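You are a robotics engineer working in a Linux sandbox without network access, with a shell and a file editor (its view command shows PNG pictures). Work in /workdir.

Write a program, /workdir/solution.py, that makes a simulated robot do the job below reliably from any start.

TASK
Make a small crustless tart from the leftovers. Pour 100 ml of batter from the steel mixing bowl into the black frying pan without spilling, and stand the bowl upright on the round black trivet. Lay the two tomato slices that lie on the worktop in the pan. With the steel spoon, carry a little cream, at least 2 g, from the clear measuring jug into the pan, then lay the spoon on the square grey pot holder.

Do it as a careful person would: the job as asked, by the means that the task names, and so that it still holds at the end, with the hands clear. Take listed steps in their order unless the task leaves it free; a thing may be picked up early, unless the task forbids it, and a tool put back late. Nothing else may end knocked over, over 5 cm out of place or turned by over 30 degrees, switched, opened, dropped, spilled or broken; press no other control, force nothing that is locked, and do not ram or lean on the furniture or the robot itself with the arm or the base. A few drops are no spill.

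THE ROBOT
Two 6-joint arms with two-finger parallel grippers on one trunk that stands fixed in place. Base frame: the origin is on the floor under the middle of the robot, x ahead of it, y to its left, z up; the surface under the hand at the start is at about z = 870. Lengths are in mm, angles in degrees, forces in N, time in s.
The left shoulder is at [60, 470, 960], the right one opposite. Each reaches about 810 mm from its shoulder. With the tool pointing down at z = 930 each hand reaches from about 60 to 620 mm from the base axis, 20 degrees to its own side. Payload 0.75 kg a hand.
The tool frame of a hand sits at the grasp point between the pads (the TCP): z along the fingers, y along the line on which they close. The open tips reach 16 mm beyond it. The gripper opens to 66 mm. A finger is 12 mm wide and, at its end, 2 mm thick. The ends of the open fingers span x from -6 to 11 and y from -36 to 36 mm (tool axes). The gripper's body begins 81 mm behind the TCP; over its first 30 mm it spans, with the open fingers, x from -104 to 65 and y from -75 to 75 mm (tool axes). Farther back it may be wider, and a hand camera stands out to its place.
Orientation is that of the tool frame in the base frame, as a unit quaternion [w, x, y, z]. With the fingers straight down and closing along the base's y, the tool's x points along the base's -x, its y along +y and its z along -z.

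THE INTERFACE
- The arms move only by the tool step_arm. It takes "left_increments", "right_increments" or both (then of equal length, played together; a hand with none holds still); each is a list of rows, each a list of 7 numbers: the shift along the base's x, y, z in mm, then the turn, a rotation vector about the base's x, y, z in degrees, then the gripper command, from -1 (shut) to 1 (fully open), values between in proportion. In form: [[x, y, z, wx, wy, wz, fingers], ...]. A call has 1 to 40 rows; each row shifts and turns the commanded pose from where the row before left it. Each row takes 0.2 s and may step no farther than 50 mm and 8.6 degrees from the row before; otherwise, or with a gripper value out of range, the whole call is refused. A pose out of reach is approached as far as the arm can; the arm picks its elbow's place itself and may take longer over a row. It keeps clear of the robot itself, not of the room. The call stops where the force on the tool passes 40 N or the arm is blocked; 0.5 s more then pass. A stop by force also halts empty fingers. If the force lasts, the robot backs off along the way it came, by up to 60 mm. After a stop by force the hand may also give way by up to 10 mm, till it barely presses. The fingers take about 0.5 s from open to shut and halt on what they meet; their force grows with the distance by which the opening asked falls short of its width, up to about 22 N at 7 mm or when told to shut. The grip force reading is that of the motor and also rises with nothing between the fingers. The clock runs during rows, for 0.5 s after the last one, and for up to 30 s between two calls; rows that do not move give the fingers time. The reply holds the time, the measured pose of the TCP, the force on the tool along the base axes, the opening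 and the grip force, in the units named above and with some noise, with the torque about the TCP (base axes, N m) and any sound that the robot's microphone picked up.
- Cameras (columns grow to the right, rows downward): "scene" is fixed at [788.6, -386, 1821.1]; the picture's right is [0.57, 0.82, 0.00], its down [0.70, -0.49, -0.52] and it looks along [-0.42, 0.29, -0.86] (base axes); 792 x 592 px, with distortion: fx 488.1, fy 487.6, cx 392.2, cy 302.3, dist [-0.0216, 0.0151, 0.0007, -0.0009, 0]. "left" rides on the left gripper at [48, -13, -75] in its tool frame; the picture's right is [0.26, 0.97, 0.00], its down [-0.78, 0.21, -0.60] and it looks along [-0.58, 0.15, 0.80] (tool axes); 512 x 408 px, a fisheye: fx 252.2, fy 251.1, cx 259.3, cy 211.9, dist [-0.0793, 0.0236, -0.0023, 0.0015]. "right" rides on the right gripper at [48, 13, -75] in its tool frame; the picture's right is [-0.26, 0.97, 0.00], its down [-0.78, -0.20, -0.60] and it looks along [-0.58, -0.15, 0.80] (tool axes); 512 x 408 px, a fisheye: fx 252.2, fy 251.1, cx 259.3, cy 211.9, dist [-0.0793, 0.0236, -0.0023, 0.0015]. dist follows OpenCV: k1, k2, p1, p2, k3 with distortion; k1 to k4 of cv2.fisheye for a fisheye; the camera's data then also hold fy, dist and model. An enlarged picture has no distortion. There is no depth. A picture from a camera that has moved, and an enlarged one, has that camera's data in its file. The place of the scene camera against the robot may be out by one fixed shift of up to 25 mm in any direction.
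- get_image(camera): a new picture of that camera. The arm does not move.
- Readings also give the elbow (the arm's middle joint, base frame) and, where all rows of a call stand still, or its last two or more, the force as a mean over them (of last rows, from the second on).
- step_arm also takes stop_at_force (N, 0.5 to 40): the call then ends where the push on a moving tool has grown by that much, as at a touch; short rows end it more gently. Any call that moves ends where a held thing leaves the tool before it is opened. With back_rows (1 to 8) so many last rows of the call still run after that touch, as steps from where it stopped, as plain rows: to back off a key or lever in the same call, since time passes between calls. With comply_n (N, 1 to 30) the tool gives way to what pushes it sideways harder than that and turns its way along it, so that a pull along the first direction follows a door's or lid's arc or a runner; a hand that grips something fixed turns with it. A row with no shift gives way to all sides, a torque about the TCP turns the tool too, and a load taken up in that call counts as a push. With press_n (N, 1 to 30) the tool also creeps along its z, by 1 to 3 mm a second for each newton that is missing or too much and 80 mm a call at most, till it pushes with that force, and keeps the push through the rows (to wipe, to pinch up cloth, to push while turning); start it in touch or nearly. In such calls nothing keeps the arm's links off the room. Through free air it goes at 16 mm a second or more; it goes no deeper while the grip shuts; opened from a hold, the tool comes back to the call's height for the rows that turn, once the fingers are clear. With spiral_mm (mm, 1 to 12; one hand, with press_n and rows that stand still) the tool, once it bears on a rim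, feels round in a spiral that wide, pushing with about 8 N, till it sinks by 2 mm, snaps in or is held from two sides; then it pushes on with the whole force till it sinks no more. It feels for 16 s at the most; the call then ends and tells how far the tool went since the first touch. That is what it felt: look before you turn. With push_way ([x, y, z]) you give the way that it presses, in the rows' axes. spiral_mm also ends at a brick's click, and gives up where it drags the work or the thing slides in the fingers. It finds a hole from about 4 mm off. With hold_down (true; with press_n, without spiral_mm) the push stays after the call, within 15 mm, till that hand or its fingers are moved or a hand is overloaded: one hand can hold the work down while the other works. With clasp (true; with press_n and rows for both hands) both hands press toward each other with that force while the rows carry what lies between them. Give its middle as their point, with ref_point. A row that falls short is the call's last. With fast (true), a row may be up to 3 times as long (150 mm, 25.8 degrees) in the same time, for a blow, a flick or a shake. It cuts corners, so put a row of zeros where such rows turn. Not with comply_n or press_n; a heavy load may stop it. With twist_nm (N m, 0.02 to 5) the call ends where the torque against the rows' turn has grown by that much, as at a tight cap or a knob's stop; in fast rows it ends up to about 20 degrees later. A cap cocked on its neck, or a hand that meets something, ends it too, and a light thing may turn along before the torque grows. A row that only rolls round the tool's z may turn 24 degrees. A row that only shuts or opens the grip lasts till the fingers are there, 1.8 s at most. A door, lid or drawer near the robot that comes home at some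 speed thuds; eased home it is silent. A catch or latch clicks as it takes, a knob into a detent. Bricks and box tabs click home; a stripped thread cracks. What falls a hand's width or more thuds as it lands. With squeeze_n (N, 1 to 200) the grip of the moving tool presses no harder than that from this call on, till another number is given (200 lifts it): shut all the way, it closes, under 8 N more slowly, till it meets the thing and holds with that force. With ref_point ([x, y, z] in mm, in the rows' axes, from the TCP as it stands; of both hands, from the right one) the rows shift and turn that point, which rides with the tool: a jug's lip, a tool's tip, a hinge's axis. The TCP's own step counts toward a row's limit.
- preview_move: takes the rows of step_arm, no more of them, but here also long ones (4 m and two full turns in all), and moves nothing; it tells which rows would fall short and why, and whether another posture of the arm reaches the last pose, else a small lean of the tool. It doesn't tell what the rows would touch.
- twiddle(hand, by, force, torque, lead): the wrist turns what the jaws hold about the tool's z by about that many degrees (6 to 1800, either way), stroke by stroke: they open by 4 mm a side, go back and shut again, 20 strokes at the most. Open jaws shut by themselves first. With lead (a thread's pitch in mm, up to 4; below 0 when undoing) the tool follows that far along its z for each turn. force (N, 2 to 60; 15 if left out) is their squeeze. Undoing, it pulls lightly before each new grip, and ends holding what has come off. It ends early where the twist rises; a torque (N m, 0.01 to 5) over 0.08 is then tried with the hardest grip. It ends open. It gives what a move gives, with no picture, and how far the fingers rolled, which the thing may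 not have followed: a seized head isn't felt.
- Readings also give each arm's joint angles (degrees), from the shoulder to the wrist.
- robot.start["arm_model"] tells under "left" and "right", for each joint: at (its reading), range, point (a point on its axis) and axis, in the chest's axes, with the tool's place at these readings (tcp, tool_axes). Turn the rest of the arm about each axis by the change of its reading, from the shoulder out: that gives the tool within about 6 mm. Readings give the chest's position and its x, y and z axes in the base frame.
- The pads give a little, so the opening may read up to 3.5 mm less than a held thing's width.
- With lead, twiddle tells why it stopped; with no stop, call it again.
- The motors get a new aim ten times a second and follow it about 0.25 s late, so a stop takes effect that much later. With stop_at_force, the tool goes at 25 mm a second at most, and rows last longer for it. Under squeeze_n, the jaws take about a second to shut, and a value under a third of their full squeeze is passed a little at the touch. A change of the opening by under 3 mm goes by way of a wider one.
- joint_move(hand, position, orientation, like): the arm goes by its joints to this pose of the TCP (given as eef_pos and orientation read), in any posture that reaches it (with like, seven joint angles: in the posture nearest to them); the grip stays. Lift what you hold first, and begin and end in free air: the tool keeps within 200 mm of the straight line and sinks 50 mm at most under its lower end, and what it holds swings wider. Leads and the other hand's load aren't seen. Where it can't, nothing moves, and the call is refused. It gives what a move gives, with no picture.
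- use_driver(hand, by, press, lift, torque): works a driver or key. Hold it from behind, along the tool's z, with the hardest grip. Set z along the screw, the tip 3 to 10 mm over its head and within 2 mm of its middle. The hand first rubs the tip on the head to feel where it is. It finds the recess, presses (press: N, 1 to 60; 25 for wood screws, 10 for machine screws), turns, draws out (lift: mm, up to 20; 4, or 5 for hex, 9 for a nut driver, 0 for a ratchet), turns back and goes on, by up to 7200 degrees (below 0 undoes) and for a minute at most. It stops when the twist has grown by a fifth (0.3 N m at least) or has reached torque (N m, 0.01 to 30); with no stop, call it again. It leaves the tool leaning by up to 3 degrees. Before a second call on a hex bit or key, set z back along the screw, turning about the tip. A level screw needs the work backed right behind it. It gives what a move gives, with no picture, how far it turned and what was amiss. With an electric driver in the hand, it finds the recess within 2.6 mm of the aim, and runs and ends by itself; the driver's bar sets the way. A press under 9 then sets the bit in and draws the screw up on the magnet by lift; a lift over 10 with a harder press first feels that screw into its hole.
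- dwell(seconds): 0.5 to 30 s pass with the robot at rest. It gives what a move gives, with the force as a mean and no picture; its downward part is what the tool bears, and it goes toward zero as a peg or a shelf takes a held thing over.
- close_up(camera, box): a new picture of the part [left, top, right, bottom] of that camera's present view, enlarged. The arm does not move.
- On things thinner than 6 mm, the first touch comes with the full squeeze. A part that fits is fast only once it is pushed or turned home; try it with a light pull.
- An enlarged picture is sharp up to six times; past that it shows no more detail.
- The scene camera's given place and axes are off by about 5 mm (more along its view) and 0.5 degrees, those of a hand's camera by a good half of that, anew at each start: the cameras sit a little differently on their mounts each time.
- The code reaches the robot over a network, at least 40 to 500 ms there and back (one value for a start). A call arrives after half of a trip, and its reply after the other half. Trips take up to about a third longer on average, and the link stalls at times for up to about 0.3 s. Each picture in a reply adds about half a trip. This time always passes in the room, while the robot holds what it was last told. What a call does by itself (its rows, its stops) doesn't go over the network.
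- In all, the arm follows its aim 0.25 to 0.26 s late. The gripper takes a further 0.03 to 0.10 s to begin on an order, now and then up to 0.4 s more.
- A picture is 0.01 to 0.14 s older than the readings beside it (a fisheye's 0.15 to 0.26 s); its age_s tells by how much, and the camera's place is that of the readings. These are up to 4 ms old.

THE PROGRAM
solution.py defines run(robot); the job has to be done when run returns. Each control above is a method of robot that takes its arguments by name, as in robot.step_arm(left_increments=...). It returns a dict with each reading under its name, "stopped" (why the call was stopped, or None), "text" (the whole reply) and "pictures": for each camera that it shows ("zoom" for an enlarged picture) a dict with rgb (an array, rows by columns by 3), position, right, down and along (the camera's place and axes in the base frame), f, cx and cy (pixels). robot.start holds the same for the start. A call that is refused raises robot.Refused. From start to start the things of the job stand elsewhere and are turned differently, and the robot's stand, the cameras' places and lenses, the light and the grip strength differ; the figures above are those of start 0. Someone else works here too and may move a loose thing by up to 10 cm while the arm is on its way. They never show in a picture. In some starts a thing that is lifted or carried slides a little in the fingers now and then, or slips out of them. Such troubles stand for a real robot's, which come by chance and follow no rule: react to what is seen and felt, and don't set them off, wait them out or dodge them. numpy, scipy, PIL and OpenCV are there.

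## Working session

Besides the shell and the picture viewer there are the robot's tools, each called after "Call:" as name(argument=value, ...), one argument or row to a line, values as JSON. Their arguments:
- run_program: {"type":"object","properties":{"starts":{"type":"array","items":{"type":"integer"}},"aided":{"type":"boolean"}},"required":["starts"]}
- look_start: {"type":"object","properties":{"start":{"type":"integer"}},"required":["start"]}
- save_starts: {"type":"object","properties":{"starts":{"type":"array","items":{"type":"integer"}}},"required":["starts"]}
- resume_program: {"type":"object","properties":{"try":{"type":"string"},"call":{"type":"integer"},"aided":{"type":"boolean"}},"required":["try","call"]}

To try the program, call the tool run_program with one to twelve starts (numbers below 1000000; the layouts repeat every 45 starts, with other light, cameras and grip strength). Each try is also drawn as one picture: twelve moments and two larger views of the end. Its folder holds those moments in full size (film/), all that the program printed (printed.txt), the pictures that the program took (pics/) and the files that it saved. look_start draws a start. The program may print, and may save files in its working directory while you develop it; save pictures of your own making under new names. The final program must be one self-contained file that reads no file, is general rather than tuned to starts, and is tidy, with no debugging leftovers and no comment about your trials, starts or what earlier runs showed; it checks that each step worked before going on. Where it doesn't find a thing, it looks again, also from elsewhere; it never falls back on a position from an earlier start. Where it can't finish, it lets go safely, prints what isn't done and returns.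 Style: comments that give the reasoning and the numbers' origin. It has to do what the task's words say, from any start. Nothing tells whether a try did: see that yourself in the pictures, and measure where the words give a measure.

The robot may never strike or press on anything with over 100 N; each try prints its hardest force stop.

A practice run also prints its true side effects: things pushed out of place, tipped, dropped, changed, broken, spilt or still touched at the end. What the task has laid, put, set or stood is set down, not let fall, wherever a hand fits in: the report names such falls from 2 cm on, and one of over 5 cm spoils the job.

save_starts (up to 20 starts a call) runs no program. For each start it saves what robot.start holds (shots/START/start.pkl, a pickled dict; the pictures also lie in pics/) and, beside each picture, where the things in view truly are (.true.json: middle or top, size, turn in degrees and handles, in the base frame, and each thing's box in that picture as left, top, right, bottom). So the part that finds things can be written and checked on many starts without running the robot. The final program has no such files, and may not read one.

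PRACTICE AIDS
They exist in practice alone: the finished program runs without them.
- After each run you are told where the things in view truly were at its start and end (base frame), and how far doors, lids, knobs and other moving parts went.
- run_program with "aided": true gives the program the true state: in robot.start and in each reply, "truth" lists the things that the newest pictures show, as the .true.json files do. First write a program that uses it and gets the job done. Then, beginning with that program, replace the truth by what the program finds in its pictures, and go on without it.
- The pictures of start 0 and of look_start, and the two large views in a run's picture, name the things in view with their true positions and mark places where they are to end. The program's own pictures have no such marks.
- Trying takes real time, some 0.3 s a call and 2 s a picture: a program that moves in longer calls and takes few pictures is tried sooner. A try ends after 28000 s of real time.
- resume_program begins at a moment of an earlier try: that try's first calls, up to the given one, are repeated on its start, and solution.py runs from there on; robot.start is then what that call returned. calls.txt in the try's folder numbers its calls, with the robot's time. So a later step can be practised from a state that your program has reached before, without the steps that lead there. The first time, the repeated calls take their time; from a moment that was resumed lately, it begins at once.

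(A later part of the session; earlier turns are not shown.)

```bash
cd /workdir; cat part/f_job.py
```

```text
# ---------------------------------------------------------------------------
# The job
# ---------------------------------------------------------------------------

BATTER = 100  # ml
# The ml that stay in the bowl at a tilt: a rough guide, which the gauge corrects.
STAYING, TILTS = [22, 37, 53, 74, 110, 152, 260], [67, 61.4, 59.5, 57.6, 55.2, 52, 45]

# A hold is the hand's pose in the thing's own axes. The bowl's wall leans by 17 degrees.
BOWL_HOLD = Pose((107.5, 0, 105), axes(spin(17 * Y) @ -Z, -X)).back(-30)
# The right hand holds the spoon flat, by the end of its handle, which then slopes by 3 degrees.
# The narrow fingertips lie off the TCP, toward the camera, and squeeze it out unless it does too.
SCOOP_HOLD = Pose((-111, 4.5, 4), axes(spin(-3 * Y) @ X, -Z))
# To point level both to the left hand and to the jug, the right wrist has to bend upward.
MEETING_WRIST, SCOOP_WRIST = (75, -55, -155), (-75, -60, -20)
# The spoon changes hands here: in reach of both, and above the jug.
MEETING = Pose((280, 110, HIGH + 10), spin(35 * Z) @ spin(15 * Y)) @ Pose(-Spoon.ARCH)

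# The cream is within the spoon's reach from 41 degrees of tilt, and runs over at 55.
JUG_TILT = 47
# Stations of the spoon's tip: mm ahead of the middle of the jug's foot, mm above the worktop,
# and the spoon's pitch. At that tilt the lip is 164 ahead and 93 high, the cream 84 high.
WAITING, BELOW_MOUTH, MOUTH = (235, 195, 10), (205, 100, 10), (195, 131, 10)
WAY_IN, DIPPED = [(85, 123, 13), (32, 95, 17)], (28, 58, 23)
WAY_OUT = [(42, 121, 10), (78, 131, 10), MOUTH]
# The tip sags by up to 30 mm, and must not stir the batter, which would throw the slices about.
EMPTYING = [(205, 110, 18), (205, 90, 31), (205, 80, 44)]
SPOONFULS = 2  # of 2 to 3 g each, with what drips into the pan from its underside


class Job(Kitchen):
    batter = None  # ml in the bowl at first
    spoonfuls = 0
    laid = ()  # the slices seen in the pan

    def first_fit(self, options, poses_of, opening, but=None):
        """The first option whose (arm, pose) pairs are in reach and clear; else the clearest."""
        hand = np.vstack([np.linspace(b[:, None], b[None], 5).reshape(-1, 3) for b in hand_blocks(opening)])
        best, widest = None, -np.inf
        for option in options:
            pairs = poses_of(option)
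            gap = min(self.clearance(pose @ hand, but) for _, pose in pairs)
            if gap > widest + 3 and all(arm.reaches(pose) for arm, pose in pairs):
                best, widest = option, gap
                if gap > 10:
                    break
        if best is None:
            raise Trouble("it is out of reach")
        return best

    def approach(self, thing, choose, opening):
        """Brings a hand to just short of the chosen hold, following the thing if it is moved."""
        for _ in range(4):
            arm, hold = choose()
            arm.grip(opening)
            arm.travel((thing.pose @ hold).back(80))
            self.locate(thing, arm)
            if norm(arm.pose.step_to((thing.pose @ hold).back(80))) < 15:
                return arm, hold
            arm.park()
        raise Trouble(f"the {thing.name} does not stay put")

    # -- batter

    def take_bowl(self):
        def choose():
            # The side toward the shoulder, so that the wrist can roll the bowl over to pour.
            holds = [Pose(R=spin(Z * (self.right.bearing(self.bowl.pose.p) + turn))) @ BOWL_HOLD
                     for turn in (180, 160, 200, 140, 220)]
            return self.right, self.first_fit(
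                holds, lambda hold: [(self.right, self.bowl.pose @ hold)], 60, self.bowl)

        arm = self.right
        if not arm.load:
            self.locate(self.bowl)
            _, hold = self.approach(self.bowl, choose, 60)
            arm.settle((self.bowl.pose @ hold).back(55), within=3)
            arm.settle(self.bowl.pose @ hold, speed=10)
            arm.take(self.bowl, BOWL_HOLD)
            self.bowl.pose = self.bowl.pose @ hold @ BOWL_HOLD.inverse()
            arm.shift(40 * Z, speed=5)
            arm.settle(arm.drawn_in(arm.pose + (TABLE + 90 - arm.held.p[2]) * Z), within=8, speed=8)
        arm.check_grip(self.bowl)  # where it slips, it pries the fingers open

    def pouring(self, tilt, hold=None):
        """The right hand's pose with the bowl so far tilted, and its lip over the pan."""
        toward = self.right.bearing(self.pan.pose.p) + 100
        height = TABLE + 80 + 115 * max(0, 1 - (tilt / 70) ** 1.5)  # the belly clears the pan's rim
        ahead = np.interp(tilt, [0, 36], [80, -10])  # upright, its foot drips into the pan
        lip = at_height(self.pan.pose.p + ahead * way(toward), height)
        upright = Pose(lip - 107 * way(toward) - 105 * Z, spin(Z * (toward + 90)))
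        bowl = upright.turned(tilt * way(toward + 90), lip)
        return self.right.drawn_in(bowl @ (hold or self.right.hold), 32)

    def gauge(self):
        """The ml in the held bowl; notes also how the bowl sits in the fingers."""
        arm = self.right
        for aside in (0, 25, 50):  # elsewhere the lamps are mirrored differently
            arm.settle(self.pouring(0) + -aside * way(arm.bearing(self.pan.pose.p)), within=10, speed=12, rate=3)
            self.wait(3)  # the batter runs back and comes to rest
            arm.check_grip(self.bowl)
            volume, pose = self.bowl.gauge(self.look(arm, whole=True))
            if volume is not None:
                arm.hold = pose.inverse() @ arm.pose
                if arm.hold.p[2] > BOWL_HOLD.p[2] + 10:
                    raise Trouble("the bowl has slid toward the fingertips")
                return volume
        raise Trouble("the batter in the bowl can't be gauged")

    def watch_bowl(self, gauged):
        """Notes how the tilted bowl sits; it swings from the gauged hold by some degrees."""
        arm = self.right
        pose = self.bowl.follow(self.look(arm, whole=True), arm.pose @ gauged.inverse())
        arm.check_grip(self.bowl)
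        if pose is None:
            raise Trouble("the bowl has swung in the fingers")
        arm.hold = pose.inverse() @ arm.pose

    def pour_portion(self, tilt):
        """Pours at that tilt and rights the bowl; returns the tilt that it truly got."""
        arm, ready = self.right, tilt - 19  # nothing flows yet
        arm.tipping = path = partial(self.pouring, hold=arm.hold)
        watch = partial(self.watch_bowl, arm.hold)
        arm.move(*map(path, np.linspace(0, ready, 6)[1:]), speed=10, rate=3)
        self.locate(self.pan, self.left)
        arm.settle(path(ready), within=6, speed=10)
        watch()
        if apart(arm.held @ [0, -107, 105], self.pan.pose.p) > 85:
            raise Trouble("the bowl's lip can't be brought over the pan")
        arm.tip(path, ready, tilt, watch)
        self.wait(9)  # till the thick batter stops
        tilt = arm.held.tilt
        arm.untip()
        return tilt

    def pour_batter(self):
        self.take_bowl()
        # The bowl hides the pan from the other cameras, so the left hand watches it.
        self.locate(self.pan)
        self.left.swing(self.left.polar(-self.left.bearing(self.pan.pose.p), 330, 1150, 25))
        volume, error = self.gauge(), 0
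        self.batter = self.batter or volume
        for _ in range(4):
            # Poured in one go, the batter covers the pan's floor evenly; in dribbles it doesn't.
            # A degree is 10 ml, so the last few ml can't be dosed anyway.
            if self.batter - volume > BATTER - 7:
                print(f"Poured {self.batter - volume:.0f} ml of batter.")
                return
            tilt = self.pour_portion(np.interp(self.batter - BATTER, STAYING, TILTS) + error)
            volume = self.gauge()
            error = np.clip(tilt - np.interp(volume, STAYING, TILTS), 0, error + 1.5)
        raise Trouble(f"only {self.batter - volume:.0f} ml came out")

    def bowl_at(self, place):
        """The right hand's pose with the bowl upright there."""
        return Pose(place, spin(Z * (self.right.bearing(place) + 180))) @ self.right.hold

    def bowl_on_trivet(self, views):
        near = apart(GRID, (self.trivet.pose or Pose()).p) < 45
        return self.bowl.find([*views, self.look()], near, Trivet.TOP)

    def stand_bowl(self):
        arm, trivet = self.right, self.trivet
        if not arm.load and self.bowl_on_trivet(self.look_round(arm)):
            return
        self.take_bowl()
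        arm.move(self.pouring(0), speed=12, rate=3)
        self.locate(trivet, arm, self.left)
        self.left.park()
        for _ in range(3):
            place = at_height(trivet.pose.p, trivet.TOP)
            arm.settle(arm.drawn_in(self.bowl_at(place + 70 * Z)), within=5, speed=12, rate=3)
            if not self.moved(trivet, arm):
                break
        goal = arm.drawn_in(self.bowl_at(place), 15)
        if apart(goal.p, self.bowl_at(place).p) > 35:  # the trivet is so much wider than the foot
            raise Trouble("the trivet is out of reach")
        arm.touch_down(goal)
        if arm.held.p[2] < (TABLE + trivet.TOP) / 2:
            raise Trouble("the bowl has sunk past the trivet's height")
        arm.release(50)
        arm.shift(-110 * arm.pose.z)
        if not self.bowl_on_trivet([self.look(arm)]):
            raise Trouble("the bowl is not seen upright on the trivet")
        arm.park()

    # -- tomato

    def count_slices(self, views):
        """How many slices are seen in the pan; notes where."""
        allowed, piece, self.laid = apart(GRID, self.pan.pose.p) < 120, Slice(), []
        while len(self.laid) < 2 and piece.find(views, allowed, Pan.FLOOR):
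            self.laid.append(piece)
            allowed, piece = allowed & (apart(GRID, piece.pose.p) > 30), Slice()
        return len(self.laid)

    def slice_place(self, piece, arm, hold):
        """The hand's pose that lays a slice flat in the pan; None if none is in reach."""
        pan, best, roomiest = at_height(self.pan.pose.p, Pan.FLOOR), None, 4
        finger = FINGER + (piece.radius + 5) * Y  # as they open after it
        fingers = np.linspace(finger[:4, None], finger[None, 4:]).reshape(-1, 3)
        fingers = np.vstack([fingers, fingers * [1, -1, 1], hold.inverse() @ piece.outline])
        # The spots lie to either side of the line to the shoulder, but not where the cream will drip.
        asides = (45, -45, -35, 35, -25, 25, -60, 60, -80, 80) if self.laid else (45, -45)
        for aside, radius, turned in block(asides, (54, 47, 40, 61, 68, 33), (0.4, 0.1, 0.8)):
            spot = pan - radius * way(arm.bearing(pan) + aside)
            heading = arm.bearing(spot) + turned * aside
            pose = Pose(spot, spin(Z * (heading - heading_of(hold.z)))) @ hold
            points = pose @ fingers
            height = points[:, 2] - Pan.FLOOR
            room = min([(Pan.wall(height) - apart(points, pan)).min()]
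                       + [apart(points[height < 7], other.pose.p).min() - other.radius for other in self.laid])
            if room > roomiest and spot[1] < pan[1] + 15 and arm.reaches(pose + 13 * Z):
                best, roomiest = pose, room
                if room > 10:
                    break
        return best

    def take_slice(self, piece):
        def choose():
            # The fingertips, 16 mm beyond the TCP, go down on the worktop on both sides. As they
            # lean, only their rear corners reach that low, so these go beside the slice's middle.
            # It is laid with the same lean, so the least one is taken that reaches the pan.
            holds = [(arm, Pose(2 * Z, leaning(0, lean)) @ Pose((-3, 0, -16)))
                     for lean in (12, 17, 22, 26, 30) for arm in self.arms]
            options = ((arm, Pose(R=spin(Z * (arm.bearing(piece.pose.p) + turn))) @ hold)
                       for arm, hold in holds if self.slice_place(piece, arm, hold)
                       for turn in (0, -30, 30, -60, 60))
            return self.first_fit(options, lambda o: [(o[0], piece.pose @ o[1].back(d)) for d in (0, 80)], 66, piece)

        self.locate(piece)
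        arm, hold = self.approach(piece, choose, 66)
        arm.touch_down(piece.pose @ hold)
        arm.take(piece, hold)
        return arm

    def lay_slice(self, number):
        self.locate(self.pan)
        if self.count_slices([self.look()]) > number:
            return
        piece = self.slices[number]
        arm = self.take_slice(piece)
        level = TABLE + self.pan.height + 42  # the slice hangs up to 22 mm under the TCP
        arm.settle(arm.drawn_in(Pose(at_height(arm.pose.p, level), arm.pose.R)), within=6, speed=10)
        for _ in range(3):
            before, goal = self.pan.pose.p, self.slice_place(piece, arm, arm.hold)
            if goal is None:
                raise Trouble("the pan is out of reach")
            arm.settle(arm.drawn_in(Pose(at_height(goal.p, level), goal.R), 8), within=5, speed=15)
            self.locate(self.pan, arm)
            if apart(before, self.pan.pose.p) < 10:
                break
        arm.check_grip(piece)
        # Let fall into the batter, even by a few mm, it splashes: it is set right down.
        arm.touch_down(goal)
        arm.release(arm.width + 12)
        piece.pose = None
        arm.shift(-35 * arm.pose.z, speed=5)
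        arm.shift(75 * Z, speed=15)
        views = [self.look(arm)]
        arm.park()
        if self.count_slices(views + [self.look()]) <= number:
            raise Trouble("the slice is not seen in the pan")

    # -- cream

    def take_spoon(self):
        def choose():
            # Leaning back keeps the hand's body off the jug.
            holds = [Pose(Spoon.ARCH, leaning(0, lean)) for lean in (40, 50, 25, 10)]
            return arm, self.first_fit(holds, lambda h: [(arm, self.spoon.pose @ h)], 36, self.spoon)

        arm = self.left
        self.locate(self.spoon)
        _, hold = self.approach(self.spoon, choose, 36)
        arm.settle((self.spoon.pose @ hold).back(45), within=3, speed=10)
        arm.touch_down(self.spoon.pose @ hold)
        arm.take(self.spoon, hold)
        # The spoon's bowl may lie under the jug's handle: draw it out before lifting it.
        for _ in range(4):
            if self.clearance(arm.held @ self.spoon.outline + 60 * Z) < 25:
                arm.shift(-28 * self.spoon.pose.x - Z, speed=7)
        arm.rise(speed=12)

    def check_spoon(self, arm, *others):
        """Notes how the spoon sits in that hand; returns how far its tip is from where it was."""
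        # Held flat, it can swing sideways; held by its edges, it rather rolls.
        spread = (5, 3, 2, 2, 1.5, 20) if arm is self.right else (6, 2, 2, 15, 2, 1.5)
        views, before = [self.look(camera, whole=True) for camera in (None, arm, *others)], arm.held
        pose, score = self.spoon.track(views, before, arm.hold.p, spread)
        if score < 0.15:
            pose, score = self.spoon.track(views, before, arm.hold.p, np.multiply(spread, 3))
        if score < 0.15:
            raise Trouble(f"the spoon is not seen in the {arm.side} hand")
        arm.hold = pose.inverse() @ arm.pose
        return norm(pose @ Spoon.TIP - before @ Spoon.TIP)

    def pass_spoon(self, giver):
        # The left wrist is at its stop from 80 mm above the spoon on.
        taker, hold, wrist, gap = ((self.right, SCOOP_HOLD, MEETING_WRIST, 95) if giver is self.left
                                   else (self.left, Pose(Spoon.ARCH, leaning(0, 40)), DOWN_WRIST, 70))
        if (giver.held @ Spoon.TIP)[2] < TABLE + 170:  # first over the jug's height
            giver.ease(giver.drawn_in(Pose(at_height(giver.held.p, HIGH), spin(Z * giver.held.heading)
                                           @ spin(10 * Y)) @ giver.hold))
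        giver.ease(MEETING @ giver.hold)
        giver.settle(MEETING @ giver.hold, within=5)
        taker.grip(43)
        taker.swing(taker.drawn_in((MEETING @ hold).back(gap)), wrist)
        if self.check_spoon(giver, taker) > 30:
            giver.settle(MEETING @ giver.hold, within=5, speed=10, rate=2)
            self.check_spoon(giver, taker)
        taker.settle((giver.held @ hold).back(48), speed=10)
        taker.settle(giver.held @ hold, speed=8)
        taker.take(self.spoon, hold)
        giver.release(43)
        giver.shift(-70 * giver.pose.z)

    def spoon_askew(self):
        """Whether it has slid off the fingertips, which then meet, or by 20 mm or degrees."""
        return self.right.width < Spoon.widths[0] or norm(self.right.hold.step_to(SCOOP_HOLD)) > 20

    def scooping(self, foot, station):
        """The right hand's pose with the spoon at a station; the foot's x points to the pan."""
        ahead, height, pitch = station
        tip = foot @ Pose((ahead, 0, height), spin(180 * Z) @ spin(pitch * Y))
        return tip @ Pose(-Spoon.TIP) @ self.right.hold

    @staticmethod
    def tipped(foot, angle):
        return foot.turned(angle * foot.y, foot @ [52, 0, 0])  # about the edge of its foot

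    def plan_cream(self):
        """Where to stand the jug, and the left hand's hold: in that foot's axes and in the jug's."""
        jug, options = self.jug.pose, []
        for heading in range(232, 292, 5):
            for aside in (10, 0, -10):
                # From 266 mm off the pan's middle, the lip gets 30 mm over the pan.
                foot = Pose(self.pan.pose.p - 266 * way(heading + aside), spin(Z * heading))
                for side in (-1, 1):
                    # The handle must neither hit the worktop nor be where the fingers go.
                    handle = side * np.clip(side * wrap(jug.heading - heading), 56, 130)
                    turn = abs(wrap(heading + handle - jug.heading))
                    for lean in (30, 36, 42, 20, 5):
                        cost = apart(foot.p, jug.p) + turn / 2 + abs(lean - 30) + 15 * side
                        options.append((cost, foot, handle, lean))
        hand = np.vstack(hand_blocks(0))
        for _, foot, handle, lean in sorted(options, key=lambda option: option[0]):
            # The pinch is on the wall opposite the lip, 18 mm down; the wall leans by 1 in 20.
            pinch = Pose((-58, 0, 127), spin(lean * X) @ axes(0.05 * X - Z, -X))
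            hold = Pose(R=spin(-handle * Z)) @ pinch
            scoops = [self.scooping(foot, s) for s in (WAITING, BELOW_MOUTH, *WAY_OUT, DIPPED, *EMPTYING)]
            if (min(self.clearance(pose @ hand) for pose in scoops) > 25
                    and self.clearance(foot @ circle(53), self.jug) > 10
                    and self.left.reaches(self.tipped(foot, JUG_TILT + 4) @ pinch, self.tipped(foot, 25) @ pinch,
                                          foot @ pinch + 25 * Z, (jug @ hold).back(80))
                    and self.right.reaches(*scoops, wrist=SCOOP_WRIST)):
                return foot, pinch, hold
        raise Trouble("there is no room to tip the jug by the pan")

    def scoop(self, foot):
        """Dips the spoon and empties it over the pan; returns whether cream was seen in it."""
        def whiteness():
            return self.spoon.whiteness(self.look_closely(arm.held @ Spoon.BOTTOM), arm.held)

        arm = self.right
        arm.move(self.scooping(foot, BELOW_MOUTH), rate=4)
        self.check_spoon(arm)
        if self.spoon_askew():
            raise Trouble("the spoon has slipped in the fingers")
        arm.settle(self.scooping(foot, MOUTH), within=4)
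        empty = whiteness()
        rising = arm.trim  # a full spoon drips, so there is no time to trim on the way out
        try:
            arm.move(*[self.scooping(foot, station) for station in WAY_IN], speed=15, rate=3)
            arm.settle(self.scooping(foot, DIPPED), within=7, speed=12, rate=3)
        finally:
            arm.trim = rising
            arm.move(*[self.scooping(foot, station) for station in WAY_OUT], rate=6)
        full = whiteness() > empty + 0.15  # a pool adds 0.3 or more
        arm.trim = STILL
        arm.move(*[self.scooping(foot, station) for station in EMPTYING], speed=10, rate=2)
        self.wait(1.5)
        return full

    def carry_cream(self):
        left, right = self.left, self.right
        if self.spoonfuls >= SPOONFULS:
            return
        if right.load and self.spoon_askew():
            self.pass_spoon(right)  # to take a new hold
        if not right.load:
            if not left.load:
                self.locate(self.pan)
                self.take_spoon()
            self.pass_spoon(left)
        right.ease(self.scooping(self.plan_cream()[0], WAITING))
        left.park()
        self.locate(self.jug)
        plans = []

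        def choose():
            plans.append(self.plan_cream())
            return left, plans[-1][2]

        self.approach(self.jug, choose, 50)
        if self.moved(self.pan, left, right):
            raise Trouble("the pan has been moved")
        foot, pinch, hold = plans[-1]
        left.settle((self.jug.pose @ hold).back(45), within=3, speed=10)
        left.settle(self.jug.pose @ hold, speed=8)
        left.take(self.jug, hold)
        left.carry(foot @ pinch @ hold.inverse())
        left.check_grip(self.jug)
        left.tip(lambda angle: self.tipped(foot, angle) @ pinch, 0, JUG_TILT)
        for _ in range(SPOONFULS + 1):
            if self.spoonfuls < SPOONFULS:
                left.check_grip(self.jug)
                slid = left.pose @ pinch.inverse() @ [52, 0, 0] - foot @ [52, 0, 0]
                self.spoonfuls += self.scoop(foot + slid * [1, 1, 0])
        left.put_back()  # meanwhile the spoon drains
        if self.spoonfuls < SPOONFULS:
            raise Trouble("the spoon came out of the jug empty")

    def lay_spoon(self):
        arm, holder = self.left, self.holder
        if not (arm.load and holder.pose):
            self.locate(holder)
        if self.right.load:
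            self.pass_spoon(self.right)
        elif not arm.load:
            self.take_spoon()
        for _ in range(3):
            # The spoon is longer than the holder is wide: along a diagonal, its bowl lies on a corner.
            before = holder.pose.p
            headings = sorted(holder.pose.heading + np.arange(45, 360, 90), key=lambda h: abs(wrap(h - 30)))
            poses = [Pose(at_height(before + 80 * way(h), holder.TOP), spin(Z * h)) @ Pose(-Spoon.BOTTOM) @ arm.hold
                     for h in headings]
            goal = self.first_fit(poses, lambda pose: [(arm, pose)], 30, holder)
            arm.travel(goal + 70 * Z, speed=25)
            if not self.moved(holder, arm):
                break
        arm.touch_down(goal + (holder.pose.p - before))
        self.spoon.pose = arm.held
        arm.release(30)
        arm.shift(110 * Z, speed=15)
        views = [self.look(arm)]
        arm.park()
        pose, score = self.spoon.track([*views, self.look()], self.spoon.pose, Spoon.ARCH, (8, 8, 2, 10, 2, 5))
        if score < 0.27 or apart(pose.p, holder.pose.p) > 55:
            raise Trouble("the spoon is not seen on the pot holder")

    def check_tart(self):
        self.locate(self.pan)
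        if self.count_slices([self.look()]) < 2 and self.count_slices(self.look_round(self.left)) < 2:
            raise Trouble("a slice is missing from the pan")

    # -- the whole

    def recover(self):
        """After trouble: notes what has left the hands, and frees them of all but the spoon."""
        for arm in reversed(self.arms):
            if arm.load:
                arm.grip(0)
                lost = arm.width < arm.load.widths[0]
                if lost and arm.load is self.spoon:  # it may hang on beside the fingertips
                    lost = self.trouble_with(partial(self.check_spoon, arm))
                if lost:
                    arm.load.pose = Pose(at_height(arm.held.p, TABLE), spin(Z * arm.held.heading))
                    arm.load = None
            if arm.load and arm.load is not self.spoon:
                arm.put_back()
            elif not arm.load and not arm.parked:
                arm.release(max(arm.width, 40))
                with suppress(Trouble):  # it may be that far back already
                    arm.shift(-70 * arm.pose.z)
                arm.park()

    def trouble_with(self, step):
        """Runs a step; returns what went wrong, if anything."""
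        try:
            step()
        except (Trouble, self.robot.Refused) as trouble:
            print(f"Trouble: {trouble}.")
            return str(trouble)

    def attempt(self, step):
        """Runs a step again after trouble, unless the same trouble comes twice."""
        troubles = []
        for _ in range(4):
            trouble = self.trouble_with(step)
            if not trouble:
                return True
            if all(self.trouble_with(self.recover) for _ in range(3)) or trouble in troubles:
                break
            troubles.append(trouble)
        return False

    def do(self):
        steps = [("looking over the worktop", self.survey),
                 ("pouring the batter", self.pour_batter),
                 ("standing the bowl on the trivet", self.stand_bowl),
                 ("laying the first slice in the pan", lambda: self.lay_slice(0)),
                 ("laying the second slice in the pan", lambda: self.lay_slice(1)),
                 ("carrying cream into the pan", self.carry_cream),
                 ("laying the spoon on the pot holder", self.lay_spoon),
                 ("seeing that the tart is whole", self.check_tart)]
        while steps and self.attempt(steps[0][1]):
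            steps.pop(0)
        if self.spoon in (self.left.load, self.right.load):
            self.attempt(self.lay_spoon)
        print("Not done: " + "; ".join(name for name, _ in steps) if steps else "The tart is made.")


def run(robot):
    Job(robot).do()
```

```bash
cd /workdir; cat part/b_arm.py; cat d3.py; cat dv/rec.py
```

```text
# ---------------------------------------------------------------------------
# Arms
# ---------------------------------------------------------------------------

TABLE = 870.0
HIGH = TABLE + 210  # hands travel at this height; the jug, 145 mm, is the tallest thing
WRIST = 200  # the wrist's middle lies this far behind the TCP
STRETCH = 606  # and at most this far from the shoulder
DOWN_WRIST = 0, 80, 0  # its joint angles, roughly, with the fingers pointing down
STILL = np.zeros(6)
# Corners round one finger in tool axes, y counted from its pad.
FINGER = np.array([[-8, -2, 18], [8, -2, 18], [-8, 4, 18], [8, 4, 18], [24, 34, -42],
                   [-20, 34, -42], [34, 40, -50], [30, -2, -60], [-30, -2, -60],
                   [34, 44, -80], [-40, 44, -80], [-45, -8, -80]], float)


class Trouble(Exception):
    """A step of the job did not work."""


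def hand_blocks(opening):
    """Convex blocks round a hand, in tool axes: the fingers, their rail, the camera's mount."""
    finger = FINGER + Y * opening / 2
    return [finger, finger * [1, -1, 1], block((-45, 35), (-75, 75), (-81, -111)),
            block((-104, 65), (-35, 35), (-81, -130))]


class Arm:
    """One arm. Its methods take and give true poses, not the motors' ones."""

    def __init__(self, robot, readings, side):
        self.robot, self.readings, self.side = robot, readings, side
        self.inward = 1 if side == "right" else -1  # sign of a turn to the middle
        self.chain = Chain(readings, side)
        self.shoulder = self.chain.shoulder
        self.offsets = STILL  # true joint angles less the readings
        self.mount = STILL  # the camera's slip on its mount, in tool axes
        self.trim = STILL  # added to the commands against sag and friction
        self.command = self.reading  # rows count from the last command
        self.fingers, self.parked = 1.0, False
        self.load, self.hold = None, None  # the thing held, and the hand's pose in its axes
        self.tipping = None  # while the load is tilted: the hand's pose for each tilt

    @property
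    def q(self):
        return np.array(self.readings[self.side + "_joint angles"])[Chain.JOINTS]

    @property
    def width(self):
        return self.readings[self.side + "_gripper_width"]

    @property
    def reading(self):
        w, x, y, z = self.readings[self.side + "_orientation"]
        R = Rotation.from_quat([x, y, z, w]).as_matrix()
        return Pose(self.readings[self.side + "_eef_pos"], R)

    @property
    def pose(self):
        read, true = (self.chain.forward(self.q + o)[0] for o in (0, self.offsets))
        return true @ read.inverse() @ self.reading

    @property
    def held(self):
        """The pose of the thing held."""
        return self.pose @ self.hold.inverse()

    def blocks(self):
        """Convex blocks round the whole arm, whose links are up to 70 mm thick."""
        tool, cube = self.pose, block(*[(-35, 35)] * 3)
        joints = [self.shoulder, self.readings[self.side + "_elbow"],
                  tool.back(WRIST).p, tool.back(130).p]
        links = [np.vstack([cube + a, cube + b]) for a, b in zip(joints, joints[1:])]
        return links + [tool @ corners for corners in hand_blocks(self.width)]

    def bearing(self, point):
        return heading_of(point - self.shoulder)

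    def polar(self, heading, reach, z, lean=0, tilt=0, roll=0):
        """A pose given from the shoulder, mirrored for the left arm."""
        s = self.inward
        R = spin(Z * s * heading) @ spin(-Y * lean) @ spin(X * s * tilt) @ spin(Z * s * roll)
        return Pose(at_height(self.shoulder + reach * way(s * heading), z), R @ DOWN)

    def drawn_in(self, pose, spare=20):
        """The pose, shifted level toward the shoulder till the arm has reach to spare."""
        wrist = pose.back(WRIST).p - self.shoulder
        excess = norm(wrist[:2]) - np.sqrt(max((STRETCH - spare) ** 2 - wrist[2] ** 2, 0))
        return pose + -max(excess, 0) * way(heading_of(wrist))

    def posture(self, pose, wrist=DOWN_WRIST):
        """True joint angles for a pose, elbow up, and by how much they miss."""
        heading = self.inward * self.bearing(pose.back(WRIST).p)
        return self.chain.solve(pose, np.array([heading, 10, 80, *wrist], float))

    def reaches(self, *poses, wrist=DOWN_WRIST):
        return all(norm(self.drawn_in(pose, 12).p - pose.p) + self.posture(pose, wrist)[1] < 1
                   for pose in poses)

    def send(self, steps, **options):
        """Runs the steps as rows."""
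        for first in range(0, len(steps), 40):
            lag, rows = self.reading.step_to(self.command), []
            for step in steps[first:first + 40]:
                rows.append([*map(float, step), self.fingers])
                self.command = self.command.stepped(step)
            try:
                self.note(self.robot.step_arm(**{self.side + "_increments": rows}, **options))
            except self.robot.Refused:  # it may have been broken off on the way
                self.note(self.robot.dwell(seconds=0.5))
                self.command = self.reading.stepped(lag)
                raise

    def note(self, reply):
        self.readings.update(reply)
        self.parked = False
        if reply["stopped"]:
            self.command, self.trim = self.reading, STILL
            raise Trouble(f"the {self.side} arm was {reply['stopped']}")

    def follow(self, postures, speed, rate):
        """Goes through true joint angles at so many mm and degrees a row."""
        steps, command = [], self.command
        for q in postures:
            target = self.drawn_in(self.chain.forward(q - self.offsets)[0].stepped(self.trim), 3)
            step, command = command.step_to(target), target
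            count = int(max(norm(step[:3]) / speed, norm(step[3:]) / rate)) + 1
            steps += [step / count] * count
        self.send(steps)

    def move(self, *poses, speed=20, rate=5):
        """Goes through the poses in straight lines."""
        q, postures = self.q + self.offsets, []
        for pose in poses:
            q, miss = self.chain.solve(pose, q)
            if miss > 8:
                raise Trouble(f"the {self.side} arm can't reach {pose.p.round()}")
            postures.append(q)
        self.follow(postures, speed, rate)

    def ease(self, pose):
        """Goes in a straight line at 15 mm a row, but slower where a joint would whip round."""
        start, q = self.pose, self.q + self.offsets
        step, shares, rows = start.step_to(pose), np.linspace(0, 1, 21), [0]
        for share in shares[1:]:
            before, q = q, self.chain.solve(start.stepped(share * step), q)[0]
            rows.append(rows[-1] + max(norm(step[:3]) * shares[1] / 15, np.abs(q - before).max() / 6))
        shares = np.interp(np.arange(1, rows[-1] + 1.1), rows, shares)
        self.move(*[start.stepped(share * step) for share in shares])

    def swing(self, pose, wrist=DOWN_WRIST, speed=40, rate=8):
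        """Goes joint by joint, which can't leave the arm's reach on the way."""
        def glide(goal):
            q = self.q + self.offsets
            self.follow(np.linspace(q, goal, int(np.abs(goal - q).max() / 15) + 2)[1:], speed, rate)

        goal, miss = self.posture(pose, wrist)
        if miss > 8:
            raise Trouble(f"the {self.side} arm can't reach {pose.p.round()}")
        self.trim = STILL
        if self.q[4] * goal[4] < 0:
            # Rows can't bend the wrist the other way; do that high up, where it is nearly straight.
            before, after = (np.array([60, -25, 110, 0, 20 * np.sign(q[4]), -90]) for q in (self.q, goal))
            glide(before)
            target = self.chain.forward(after - self.offsets)[0]
            x, y, z, w = Rotation.from_matrix(target.R).as_quat().tolist()
            self.note(self.robot.joint_move(
                hand=self.side, position=target.p.tolist(), orientation=[w, x, y, z],
                like=np.insert(after - self.offsets, 2, 0).tolist()))
            self.command = target
        glide(goal)

    def settle(self, pose, within=2, speed=20, rate=5):
        """Goes to the pose, and trims away what the soft joints leave undone."""
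        self.move(pose, speed=speed, rate=rate)
        most = np.repeat([40, 7], 3)  # a little more than the sag under the full bowl
        for _ in range(5):
            error = self.pose.step_to(pose)
            if norm(error[:3]) < within and norm(error[3:]) < 1 + within / 4:
                break
            self.trim = np.clip(self.trim + error, -most, most)
            self.move(pose, speed=10)

    def shift(self, vector, speed=12):
        """Shifts the command, and so keeps whatever push the hand has now."""
        self.trim = self.reading.step_to(self.command)
        self.move(self.drawn_in(self.pose + vector, 3), speed=speed)

    def relax(self):
        """Stops pushing down, so that the hand won't jump or drag as it opens or shuts."""
        light = not (self.load and self.load.heavy)  # then the other trims still apply
        self.trim = light * self.reading.step_to(self.command) * [1, 1, 0, 1, 1, 1]
        self.move(self.pose + 3 * Z, speed=10)  # an empty arm sags by about so much

    def touch_down(self, pose):
        """Sinks till the hand or its load rests on something, at about this pose."""
        self.settle(pose + 13 * Z, within=2.5, speed=6)
        for _ in range(22):
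            before = self.pose.p
            self.shift(np.clip((pose.p - before) * [0.5, 0.5, 0], -3, 3) - 4 * Z)
            now, push = self.pose.p[2], self.reading.p[2] - self.command.p[2]
            # Friction also holds the hand up, but not against a command 22 mm (30 N) lower.
            # Below the pose, half of that will do: the load is then giving way in the fingers.
            if push > (22 if now > pose.p[2] - 5 else 11) or (before[2] - now < 1 and now < pose.p[2] + 7):
                return self.relax()
        raise Trouble(f"nothing bears the {self.side} hand up at {pose.p.round()}")

    def rise(self, z=HIGH, speed=20):
        if self.pose.p[2] < z - 15:
            self.trim = STILL
            self.move(self.drawn_in(Pose(at_height(self.pose.p, z), self.pose.R)), speed=speed)

    def travel(self, pose, speed=40):
        """Goes to a pose near the worktop, over whatever stands on the way."""
        if norm(self.pose.step_to(pose) * np.repeat([1, 2], 3)) > 25:
            self.rise()
            above = Pose(at_height(pose.p, max(HIGH, pose.p[2] + 30)), pose.R)
            self.swing(self.drawn_in(above), speed=speed, rate=speed / 5)
        self.settle(pose, within=3, speed=15)

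    def park(self):
        """Goes where the arm hides none of the worktop."""
        if not self.parked:
            self.rise()
            self.swing(self.polar(90, 250, 1120, 10))
            self.parked = True

    def grip(self, opening, **options):
        self.fingers = float(np.clip(opening / 33 - 1, -1, 1))  # 66 mm is fully open
        self.send([STILL], **options)

    def take(self, thing, hold):
        self.grip(thing.widths[1] + 4)  # nearly shut first, so as not to knock it
        self.grip(0, squeeze_n=thing.squeeze)
        self.check_grip(thing)
        self.load, self.hold = thing, hold

    def check_grip(self, thing):
        if not thing.widths[0] < self.width < thing.widths[1]:
            raise Trouble(f"an opening of {self.width} mm is no hold on the {thing.name}")

    def release(self, opening):
        self.load = self.tipping = None
        self.grip(min(self.width + 6, opening))  # gently at first
        self.grip(opening)

    def tip(self, path, start, goal, watch=None):
        """Tilts the load along a path of hand poses until it truly leans by the goal."""
        self.tipping, angle = path, goal - 3
        self.move(*map(path, np.linspace(start, angle, 9)[1:]), speed=7, rate=2)
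        for _ in range(8):
            if watch:
                watch()
            short = goal - self.held.tilt
            if short < 0.25:
                break
            angle += min(short, 2.5)
            self.move(path(angle), rate=1)

    def untip(self):
        if self.tipping:
            self.move(*map(self.tipping, np.linspace(self.held.tilt, 0, 9)[1:]), speed=8, rate=3)
            self.tipping = None

    def carry(self, place):
        """Lifts the load and stands it at that pose on the worktop."""
        start = Pose(at_height(self.held.p, TABLE), spin(Z * self.held.heading))
        way_there = [start.stepped(f * start.step_to(place)) for f in np.linspace(0, 1, 8)]
        poses = [self.drawn_in(pose @ self.hold + self.load.lift * Z, 5) for pose in way_there]
        self.settle(poses[0], within=6, speed=5)
        self.move(*poses[1:], speed=8, rate=4)
        self.touch_down(place @ self.hold)

    def put_back(self):
        """Sets the load down where it was taken up, and gets clear of it."""
        self.untip()
        self.carry(self.load.pose)
        self.release(self.width + 40)
        self.shift(-100 * self.pose.z, speed=10)
        self.park()
from d2 import *
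import re
class Run:
    """views of a recorded try with its calibration"""
    def __init__(s,d):
        s.d=d; s.R=rec(d); s.txt=open(f'runs/{d}/log.txt').read(); s.L=['']+[l for l in s.txt.split('\n') if l[:1]=='#']
        class Rb: start=s.R[0][2]
        s.J=J=Job(Rb); f=f'runs/{d}/cal.pkl'
        if not os.path.exists(f):
            n=[i for i,l in enumerate(s.L) if 'survey' in l and s.R[i][0]=='get_image']; V=[s.view(i,False) for i in n]
            marks=[t for t in J.round_things if t.find(V[-1:],J.cells(t))]; J.calibrate(V,marks)
            pickle.dump((J.scene_error,[(a.offsets,a.mount) for a in J.arms]),open(f,'wb'))
        J.scene_error,o=pickle.load(open(f,'rb'))
        for a,x in zip(J.arms,o): a.offsets,a.mount=x
    def at(s,i):
        for k in range(i+1): s.J.readings.update(s.R[k][2])
    def pic(s,i): return dec(list(s.R[i][2]['pictures'].values())[0])
    def view(s,i,whole=True):
        s.at(i); J=s.J; cam=s.R[i][1]['camera']; arm=getattr(J,cam,None); p=s.pic(i); v=View(p,arm); J.correct(v); v.rgb=p['rgb']
        for o in J.arms:
            for c in o.blocks() if o is not arm else []: v.hide(c)
        if whole: v.clear=v.whole
        return v
    def truth(s,i): return TT(s.R[i][2].get('truth') or [])
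    def calls(s,pat): return [i for i,l in enumerate(s.L) if re.search(pat,l) and i<len(s.R)]
def dots(v,P,col=(0,255,0),im=None):
    im=bgr(v.rgb) if im is None else im
    for u in v.project(np.asarray(P,float)).reshape(-1,2):
        if np.abs(u).max()<3000: cv2.circle(im,tuple(np.round(u).astype(int)),1,col,-1)
    return im
if __name__=='__main__':
    for d in sys.argv[1:]: Run(d.split('/')[-1])


# ---- development recorder
import pickle as _pk, time as _tm, builtins as _bi, traceback as _tb, copy as _cp
np.set_printoptions(precision=1, suppress=True, linewidth=200)
_LOG = 'log.txt'; _T = {}
def log(*a):
    with open(_LOG, 'a') as f: _bi.print(' '.join(' '.join(map(str, a)).split()), file=f)
class _Abort(BaseException): pass
_START, _BUDGET = _tm.time(), 2200
def print(*a):
    log('PRINT', *a); _bi.print(*a)
    if 'not seen in the pan' in a[0]: raise _Abort('slice')
def _TT(r):
    d = {}
    for x in r.get('truth') or []:
        n = x['name'].split()[-1]
        if n == 'slice': n = 'big' if x['size'][0] > 44 else 'small'
        if 'clear' in x['name']: n = 'clear'
        d[n] = x
    return d
def _vs(t, pose):
    k = t.name.split()[-1]; off = dict(pan=[88, 0, 43], bowl=[0, 0, 52.5], jug=[15, 0, 72], spoon=[0, 0, 11], trivet=[0, 0, 9], holder=[0, 0, 6]).get(k, [0, 0, 3])
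    c = pose @ off if k != 'pan' else pose.p + off
    if k == 'jug' and k in _T and abs(pose.heading) < 1e-3: c = pose.p + 15 * way(_T[k]['yaw']) + 72 * Z
    L = [_T[n] for n in ([k] if k != 'slice' else ['big', 'small']) if n in _T]
    if not L: return ''
    x = min(L, key=lambda x: norm(c - x['centre'])); return f"err{c - x['centre']} yaw {pose.heading:.0f}/{x['yaw']} tilt {pose.tilt:.0f}/{x['tilt']}"
class Rec:
    def __init__(s, robot, save=True):
        s._r = robot; s.save = save; s.start = robot.start; s.Refused = robot.Refused; s.n = 0; s._keep('start', {}, robot.start); s.t0 = _tm.process_time()
    def _keep(s, name, kw, r):
        r = dict(r)
        if r.get('pictures'):
            for k, x in _TT(r).items():
                if k in _T and norm(np.subtract(x['centre'], _T[k]['centre'])) > 12 and not any(a.load and a.load.name.split()[-1] in (k, 'slice' * (k in ('big', 'small'))) for a in _J.arms): log('MOVED', k, _T[k]['centre'], x['centre'], x.get('yaw'), x.get('tilt'))
                _T[k] = x
            if s.save: r['pictures'] = {k: {**p, 'rgb': cv2.imencode('.png', p['rgb'], [cv2.IMWRITE_PNG_COMPRESSION, 1])[1]} for k, p in r['pictures'].items()}
        if s.save:
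            with open('rec.pkl', 'ab') as f: _pk.dump((name, kw, r), f)
    def __getattr__(s, name):
        def call(**kw):
            cpu = _tm.process_time() - s.t0
            r = getattr(s._r, name)(**kw); s.n += 1; s._keep(name, _cp.deepcopy(kw), r)
            who = [f.name for f in _tb.extract_stack()[:-1]]; who = who[who.index('do') + 1:] if 'do' in who else who
            who = '/'.join(n for n in who if n not in ('attempt', 'trouble_with', '<genexpr>', 'send', 'follow', '<lambda>', '<listcomp>', 'glide', 'move'))
            sides = [k for k in ('left', 'right') if k + '_increments' in kw or kw.get('hand') == k]
            txt = ''
            for k in sides:
                a = getattr(_J, k); a.readings.update(r); i = lambda v: ','.join(map(str, np.round(v).astype(int)))
                txt += f"{k[0]}{len(kw.get(k+'_increments', []))} {a.pose.p} lag {i(a.command.p - a.reading.p)} F {i(r[k+'_contact_force'])} w{a.width}"
            log(f"#{s.n} t{r.get('time') or ''}/{_tm.time() - _START:.0f} {who} {txt or [*kw.values()]} {'STOP ' + r['stopped'] if r.get('stopped') else ''}", f'cpu{cpu:.1f}' if cpu > 1.5 else '', [(k, v) for k, v in r.items() if k not in ('stopped', 'text', 'time', 'chest position', 'chest axes', 'truth', 'pictures', 'taken') and 'allow' not in k and not k.startswith(('left_', 'right_'))] or '')
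            s.t0 = _tm.process_time()
            if 'scoop' in who and r.get('heard'): raise _Abort('thud')
            if _tm.time() - _START > _BUDGET: raise _Abort('watchdog')
            return r
        return call
def _hook(cls, name, show):
    f = getattr(cls, name)
    def send(self, *a, **k):
        r = f(self, *a, **k); t = show(self, r, *a, **k)
        if t: log('  ', t)
        return r
    setattr(cls, name, send)
_hook(Thing, 'match', lambda t, r, v, *a: f"FIND {t.name.split()[-1]} v{len(v)} {r[0]:.2f}{'' if r[0] > t.least else ' NO'} {r[1].p[:2]} g{r[2]:.1f} {_vs(t, r[1])}")
_hook(Jug, 'handle', lambda t, r, *a: f"HANDLE {wrap(r)}/{_T.get('jug', {}).get('yaw')}")
_hook(Bowl, 'gauge', lambda t, r, v: f"GAUGE {r[0] and round(r[0], 1)} slip{BOWL_HOLD.step_to(r[1].inverse() @ v.arm.pose)} {_vs(t, r[1])}")
_hook(Kitchen, 'calibrate', lambda j, r, v, m: f"CALIB {r:.2f} marks {len(m)} {j.scene_error} {j.right.offsets} {j.left.offsets}")
_hook(Kitchen, 'look', lambda j, r, arm=None, **k: ' '.join(f"HELD {a.load.name.split()[-1]} {_vs(a.load, a.held)}" for a in j.arms if a.load and not arm))
_hook(Job, 'pour_portion', lambda j, r, t: f"POUR aim {t:.1f} got {r:.1f}")
_hook(Job, 'watch_bowl', lambda j, r, h: f"WATCH tilt {j.right.held.tilt:.1f} slip{BOWL_HOLD.step_to(j.right.hold)}")
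_hook(Spoon, 'track', lambda t, r, v, p, *a: f"TRACK {r[1]:.2f} {Pose().step_to(p.inverse() @ r[0])}")
_hook(Spoon, 'whiteness', lambda t, r, *a: f"WHITE {r:.2f}")
def run(robot, save=True):
    global _J
    _J = Job(Rec(robot, save))
    try: _J.do()
    except _Abort as e: _bi.print('ABORT', e)
    except Exception: log('CRASH', _tb.format_exc()); raise
```

```bash
cd /workdir; grep -n "lay_slice\|PRINT\|MOVED\|FIND slice" runs/046_start256/log.txt | sed -n 1,200p | cut -c1-190 | tail -75
```

```text
46:FIND slice v1 0.95 [284.1 92.1] g-1.3
47:FIND slice v1 0.94 [279.4 -86.2] g2.4
54:FIND slice v13 0.85 [275.8 66.8] g-0.0
55:FIND slice v13 0.78 [ 269.8 -106.8] g-0.0
114:PRINT Poured 97 ml of batter.
149:#114 t/432 lay_slice/locate/look ['scene']
151:#115 t/435 lay_slice/look ['scene']
152:FIND slice v1 -0.00 NO [ 331.7 -193. ] g-1.3
153:#116 t/437 lay_slice/take_slice/locate/look ['scene']
154:FIND slice v1 0.94 [276.6 66.5] g-0.1
155:#117 t192.0/439 lay_slice/take_slice/approach/grip r1 [ 59.4 -216.5 1122.4] lag 1,-3,-2 F -1,10,4 w65.9
156:#118 t194.8/442 lay_slice/take_slice/approach/travel/swing r10 [ 259.3 21.7 1079.2] lag 1,5,1 F -11,-26,-14 w65.9
157:#119 t197.2/445 lay_slice/take_slice/approach/travel/settle r8 [270.3 47.5 972.8] lag 0,3,-6 F 2,6,7 w65.9
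158:#120 t198.2/446 lay_slice/take_slice/approach/travel/settle r1 [270. 49.4 963.5] lag 0,4,-3 F -1,-8,2 w65.9
159:#121 t199.2/448 lay_slice/take_slice/approach/travel/settle r1 [270.1 50.9 963.8] lag 0,4,-1 F -8,-23,-5 w65.9
160:#122 t/450 lay_slice/take_slice/approach/locate/look ['scene']
161:#123 t200.9/452 lay_slice/take_slice/approach/locate/look/wait [0.5]
162:#124 t/454 lay_slice/take_slice/approach/locate/look ['right']
163:FIND slice v2 0.76 [277.8 67.5] g-0.3
164:#125 t204.6/458 lay_slice/take_slice/touch_down/settle r12 [276.8 67.9 903.5] lag 1,4,-6 F 0,2,5 w65.9
165:#126 t205.5/459 lay_slice/take_slice/touch_down/settle r1 [276.6 67.6 900.9] lag 2,3,-5 F 2,7,6 w65.9
166:#127 t206.5/461 lay_slice/take_slice/touch_down/shift r1 [276.8 68.2 897.8] lag 2,2,-6 F 1,6,6 w65.9
167:#128 t207.5/462 lay_slice/take_slice/touch_down/shift r1 [277.4 67.9 893.5] lag 2,2,-6 F 2,6,7 w65.9
168:#129 t208.4/463 lay_slice/take_slice/touch_down/shift r1 [276.8 65.9 887. ] lag 3,4,-3 F 2,8,6 w65.9
169:#130 t209.4/465 lay_slice/take_slice/touch_down/shift r1 [276.9 66.3 885.8] lag 3,4,-6 F 1,4,9 w65.9
170:#131 t210.4/466 lay_slice/take_slice/touch_down/shift r1 [276.9 66.6 885.7] lag 4,4,-10 F 2,8,14 w65.9
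171:#132 t211.6/469 lay_slice/take_slice/touch_down/relax r2 [276.9 65.5 887.9] lag 4,5,1 F -10,-25,-2 w65.9
172:#133 t212.8/471 lay_slice/take_slice/take/grip r1 [278.2 65.6 889.1] lag 2,5,0 F -7,-18,-1 w58.0
173:#134 t218.4/479 lay_slice/take_slice/take/grip r1 [278. 66.8 890.8] lag 2,4,-2 F -6,-16,-2 w0.0
174:PRINT Trouble: an opening of 0.0 mm is no hold on the tomato slice.
180:#140 t/496 lay_slice/locate/look ['scene']
182:#141 t/499 lay_slice/look ['scene']
183:FIND slice v1 0.00 NO [ 325. -195.8] g1.0
184:#142 t/502 lay_slice/take_slice/locate/look ['scene']
185:FIND slice v1 0.95 [289.1 54.6] g0.5
186:#143 t230.7/504 lay_slice/take_slice/approach/grip r1 [ 57.9 -221. 1121.4] lag 2,1,-1 F 2,8,4 w65.9
187:#144 t233.5/507 lay_slice/take_slice/approach/travel/swing r10 [ 269.4 19.9 1081.1] lag 5,1,-1 F -10,-27,-15 w65.9
188:#145 t235.8/511 lay_slice/take_slice/approach/travel/settle r8 [279.8 36.1 974.9] lag 2,3,-8 F 2,4,8 w65.9
189:#146 t236.8/512 lay_slice/take_slice/approach/travel/settle r1 [283.7 36.9 962.4] lag 1,5,-4 F -4,-14,0 w65.9
190:#147 t237.8/513 lay_slice/take_slice/approach/travel/settle r1 [282.5 37.7 962.1] lag 1,6,0 F -7,-20,-5 w65.9
191:#148 t238.8/515 lay_slice/take_slice/approach/travel/settle r1 [282.9 40.6 966.9] lag 0,5,0 F -9,-24,-7 w65.9
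192:#149 t/517 lay_slice/take_slice/approach/locate/look ['scene']
193:#150 t240.5/519 lay_slice/take_slice/approach/locate/look/wait [0.5]
194:#151 t/521 lay_slice/take_slice/approach/locate/look ['right']
195:FIND slice v2 0.77 [290.2 55.4] g-0.6
196:#152 t244.1/526 lay_slice/take_slice/touch_down/settle r12 [289.3 57.8 908.3] lag 2,4,-7 F 2,5,8 w65.9
197:#153 t245.1/527 lay_slice/take_slice/touch_down/settle r1 [288.9 56.8 901.6] lag 3,2,-7 F 2,6,6 w65.9
198:#154 t246.0/529 lay_slice/take_slice/touch_down/shift r1 [288.5 55.3 896.5] lag 4,3,-6 F 2,7,6 w65.9
199:#155 t247.0/530 lay_slice/take_slice/touch_down/shift r1 [289.2 55.5 893.1] lag 4,2,-7 F 1,4,7 w65.9
200:#156 t248.0/531 lay_slice/take_slice/touch_down/shift r1 [289.7 55.7 888.9] lag 4,2,-7 F 2,6,6 w65.9
201:#157 t249.0/533 lay_slice/take_slice/touch_down/shift r1 [289.7 55.4 885.9] lag 4,2,-8 F 1,6,7 w65.9
202:#158 t249.9/534 lay_slice/take_slice/touch_down/shift r1 [290. 55.6 885.5] lag 4,1,-11 F 4,12,15 w65.9
203:#159 t251.1/536 lay_slice/take_slice/touch_down/relax r2 [289.9 52.9 886.4] lag 4,4,2 F -10,-21,-2 w65.9
204:#160 t253.0/539 lay_slice/take_slice/take/grip r1 [290.9 53.3 889.3] lag 3,4,-1 F -8,-18,-1 w59.2
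205:#161 t258.8/548 lay_slice/take_slice/take/grip r1 [291.1 53.6 890.5] lag 2,3,-2 F -10,-20,-2 w0.0
206:PRINT Trouble: an opening of 0.0 mm is no hold on the tomato slice.
212:PRINT Not done: laying the first slice in the pan; laying the second slice in the pan; carrying cream into the pan; laying the spoon on the pot holder; seeing that the tart is whole
```

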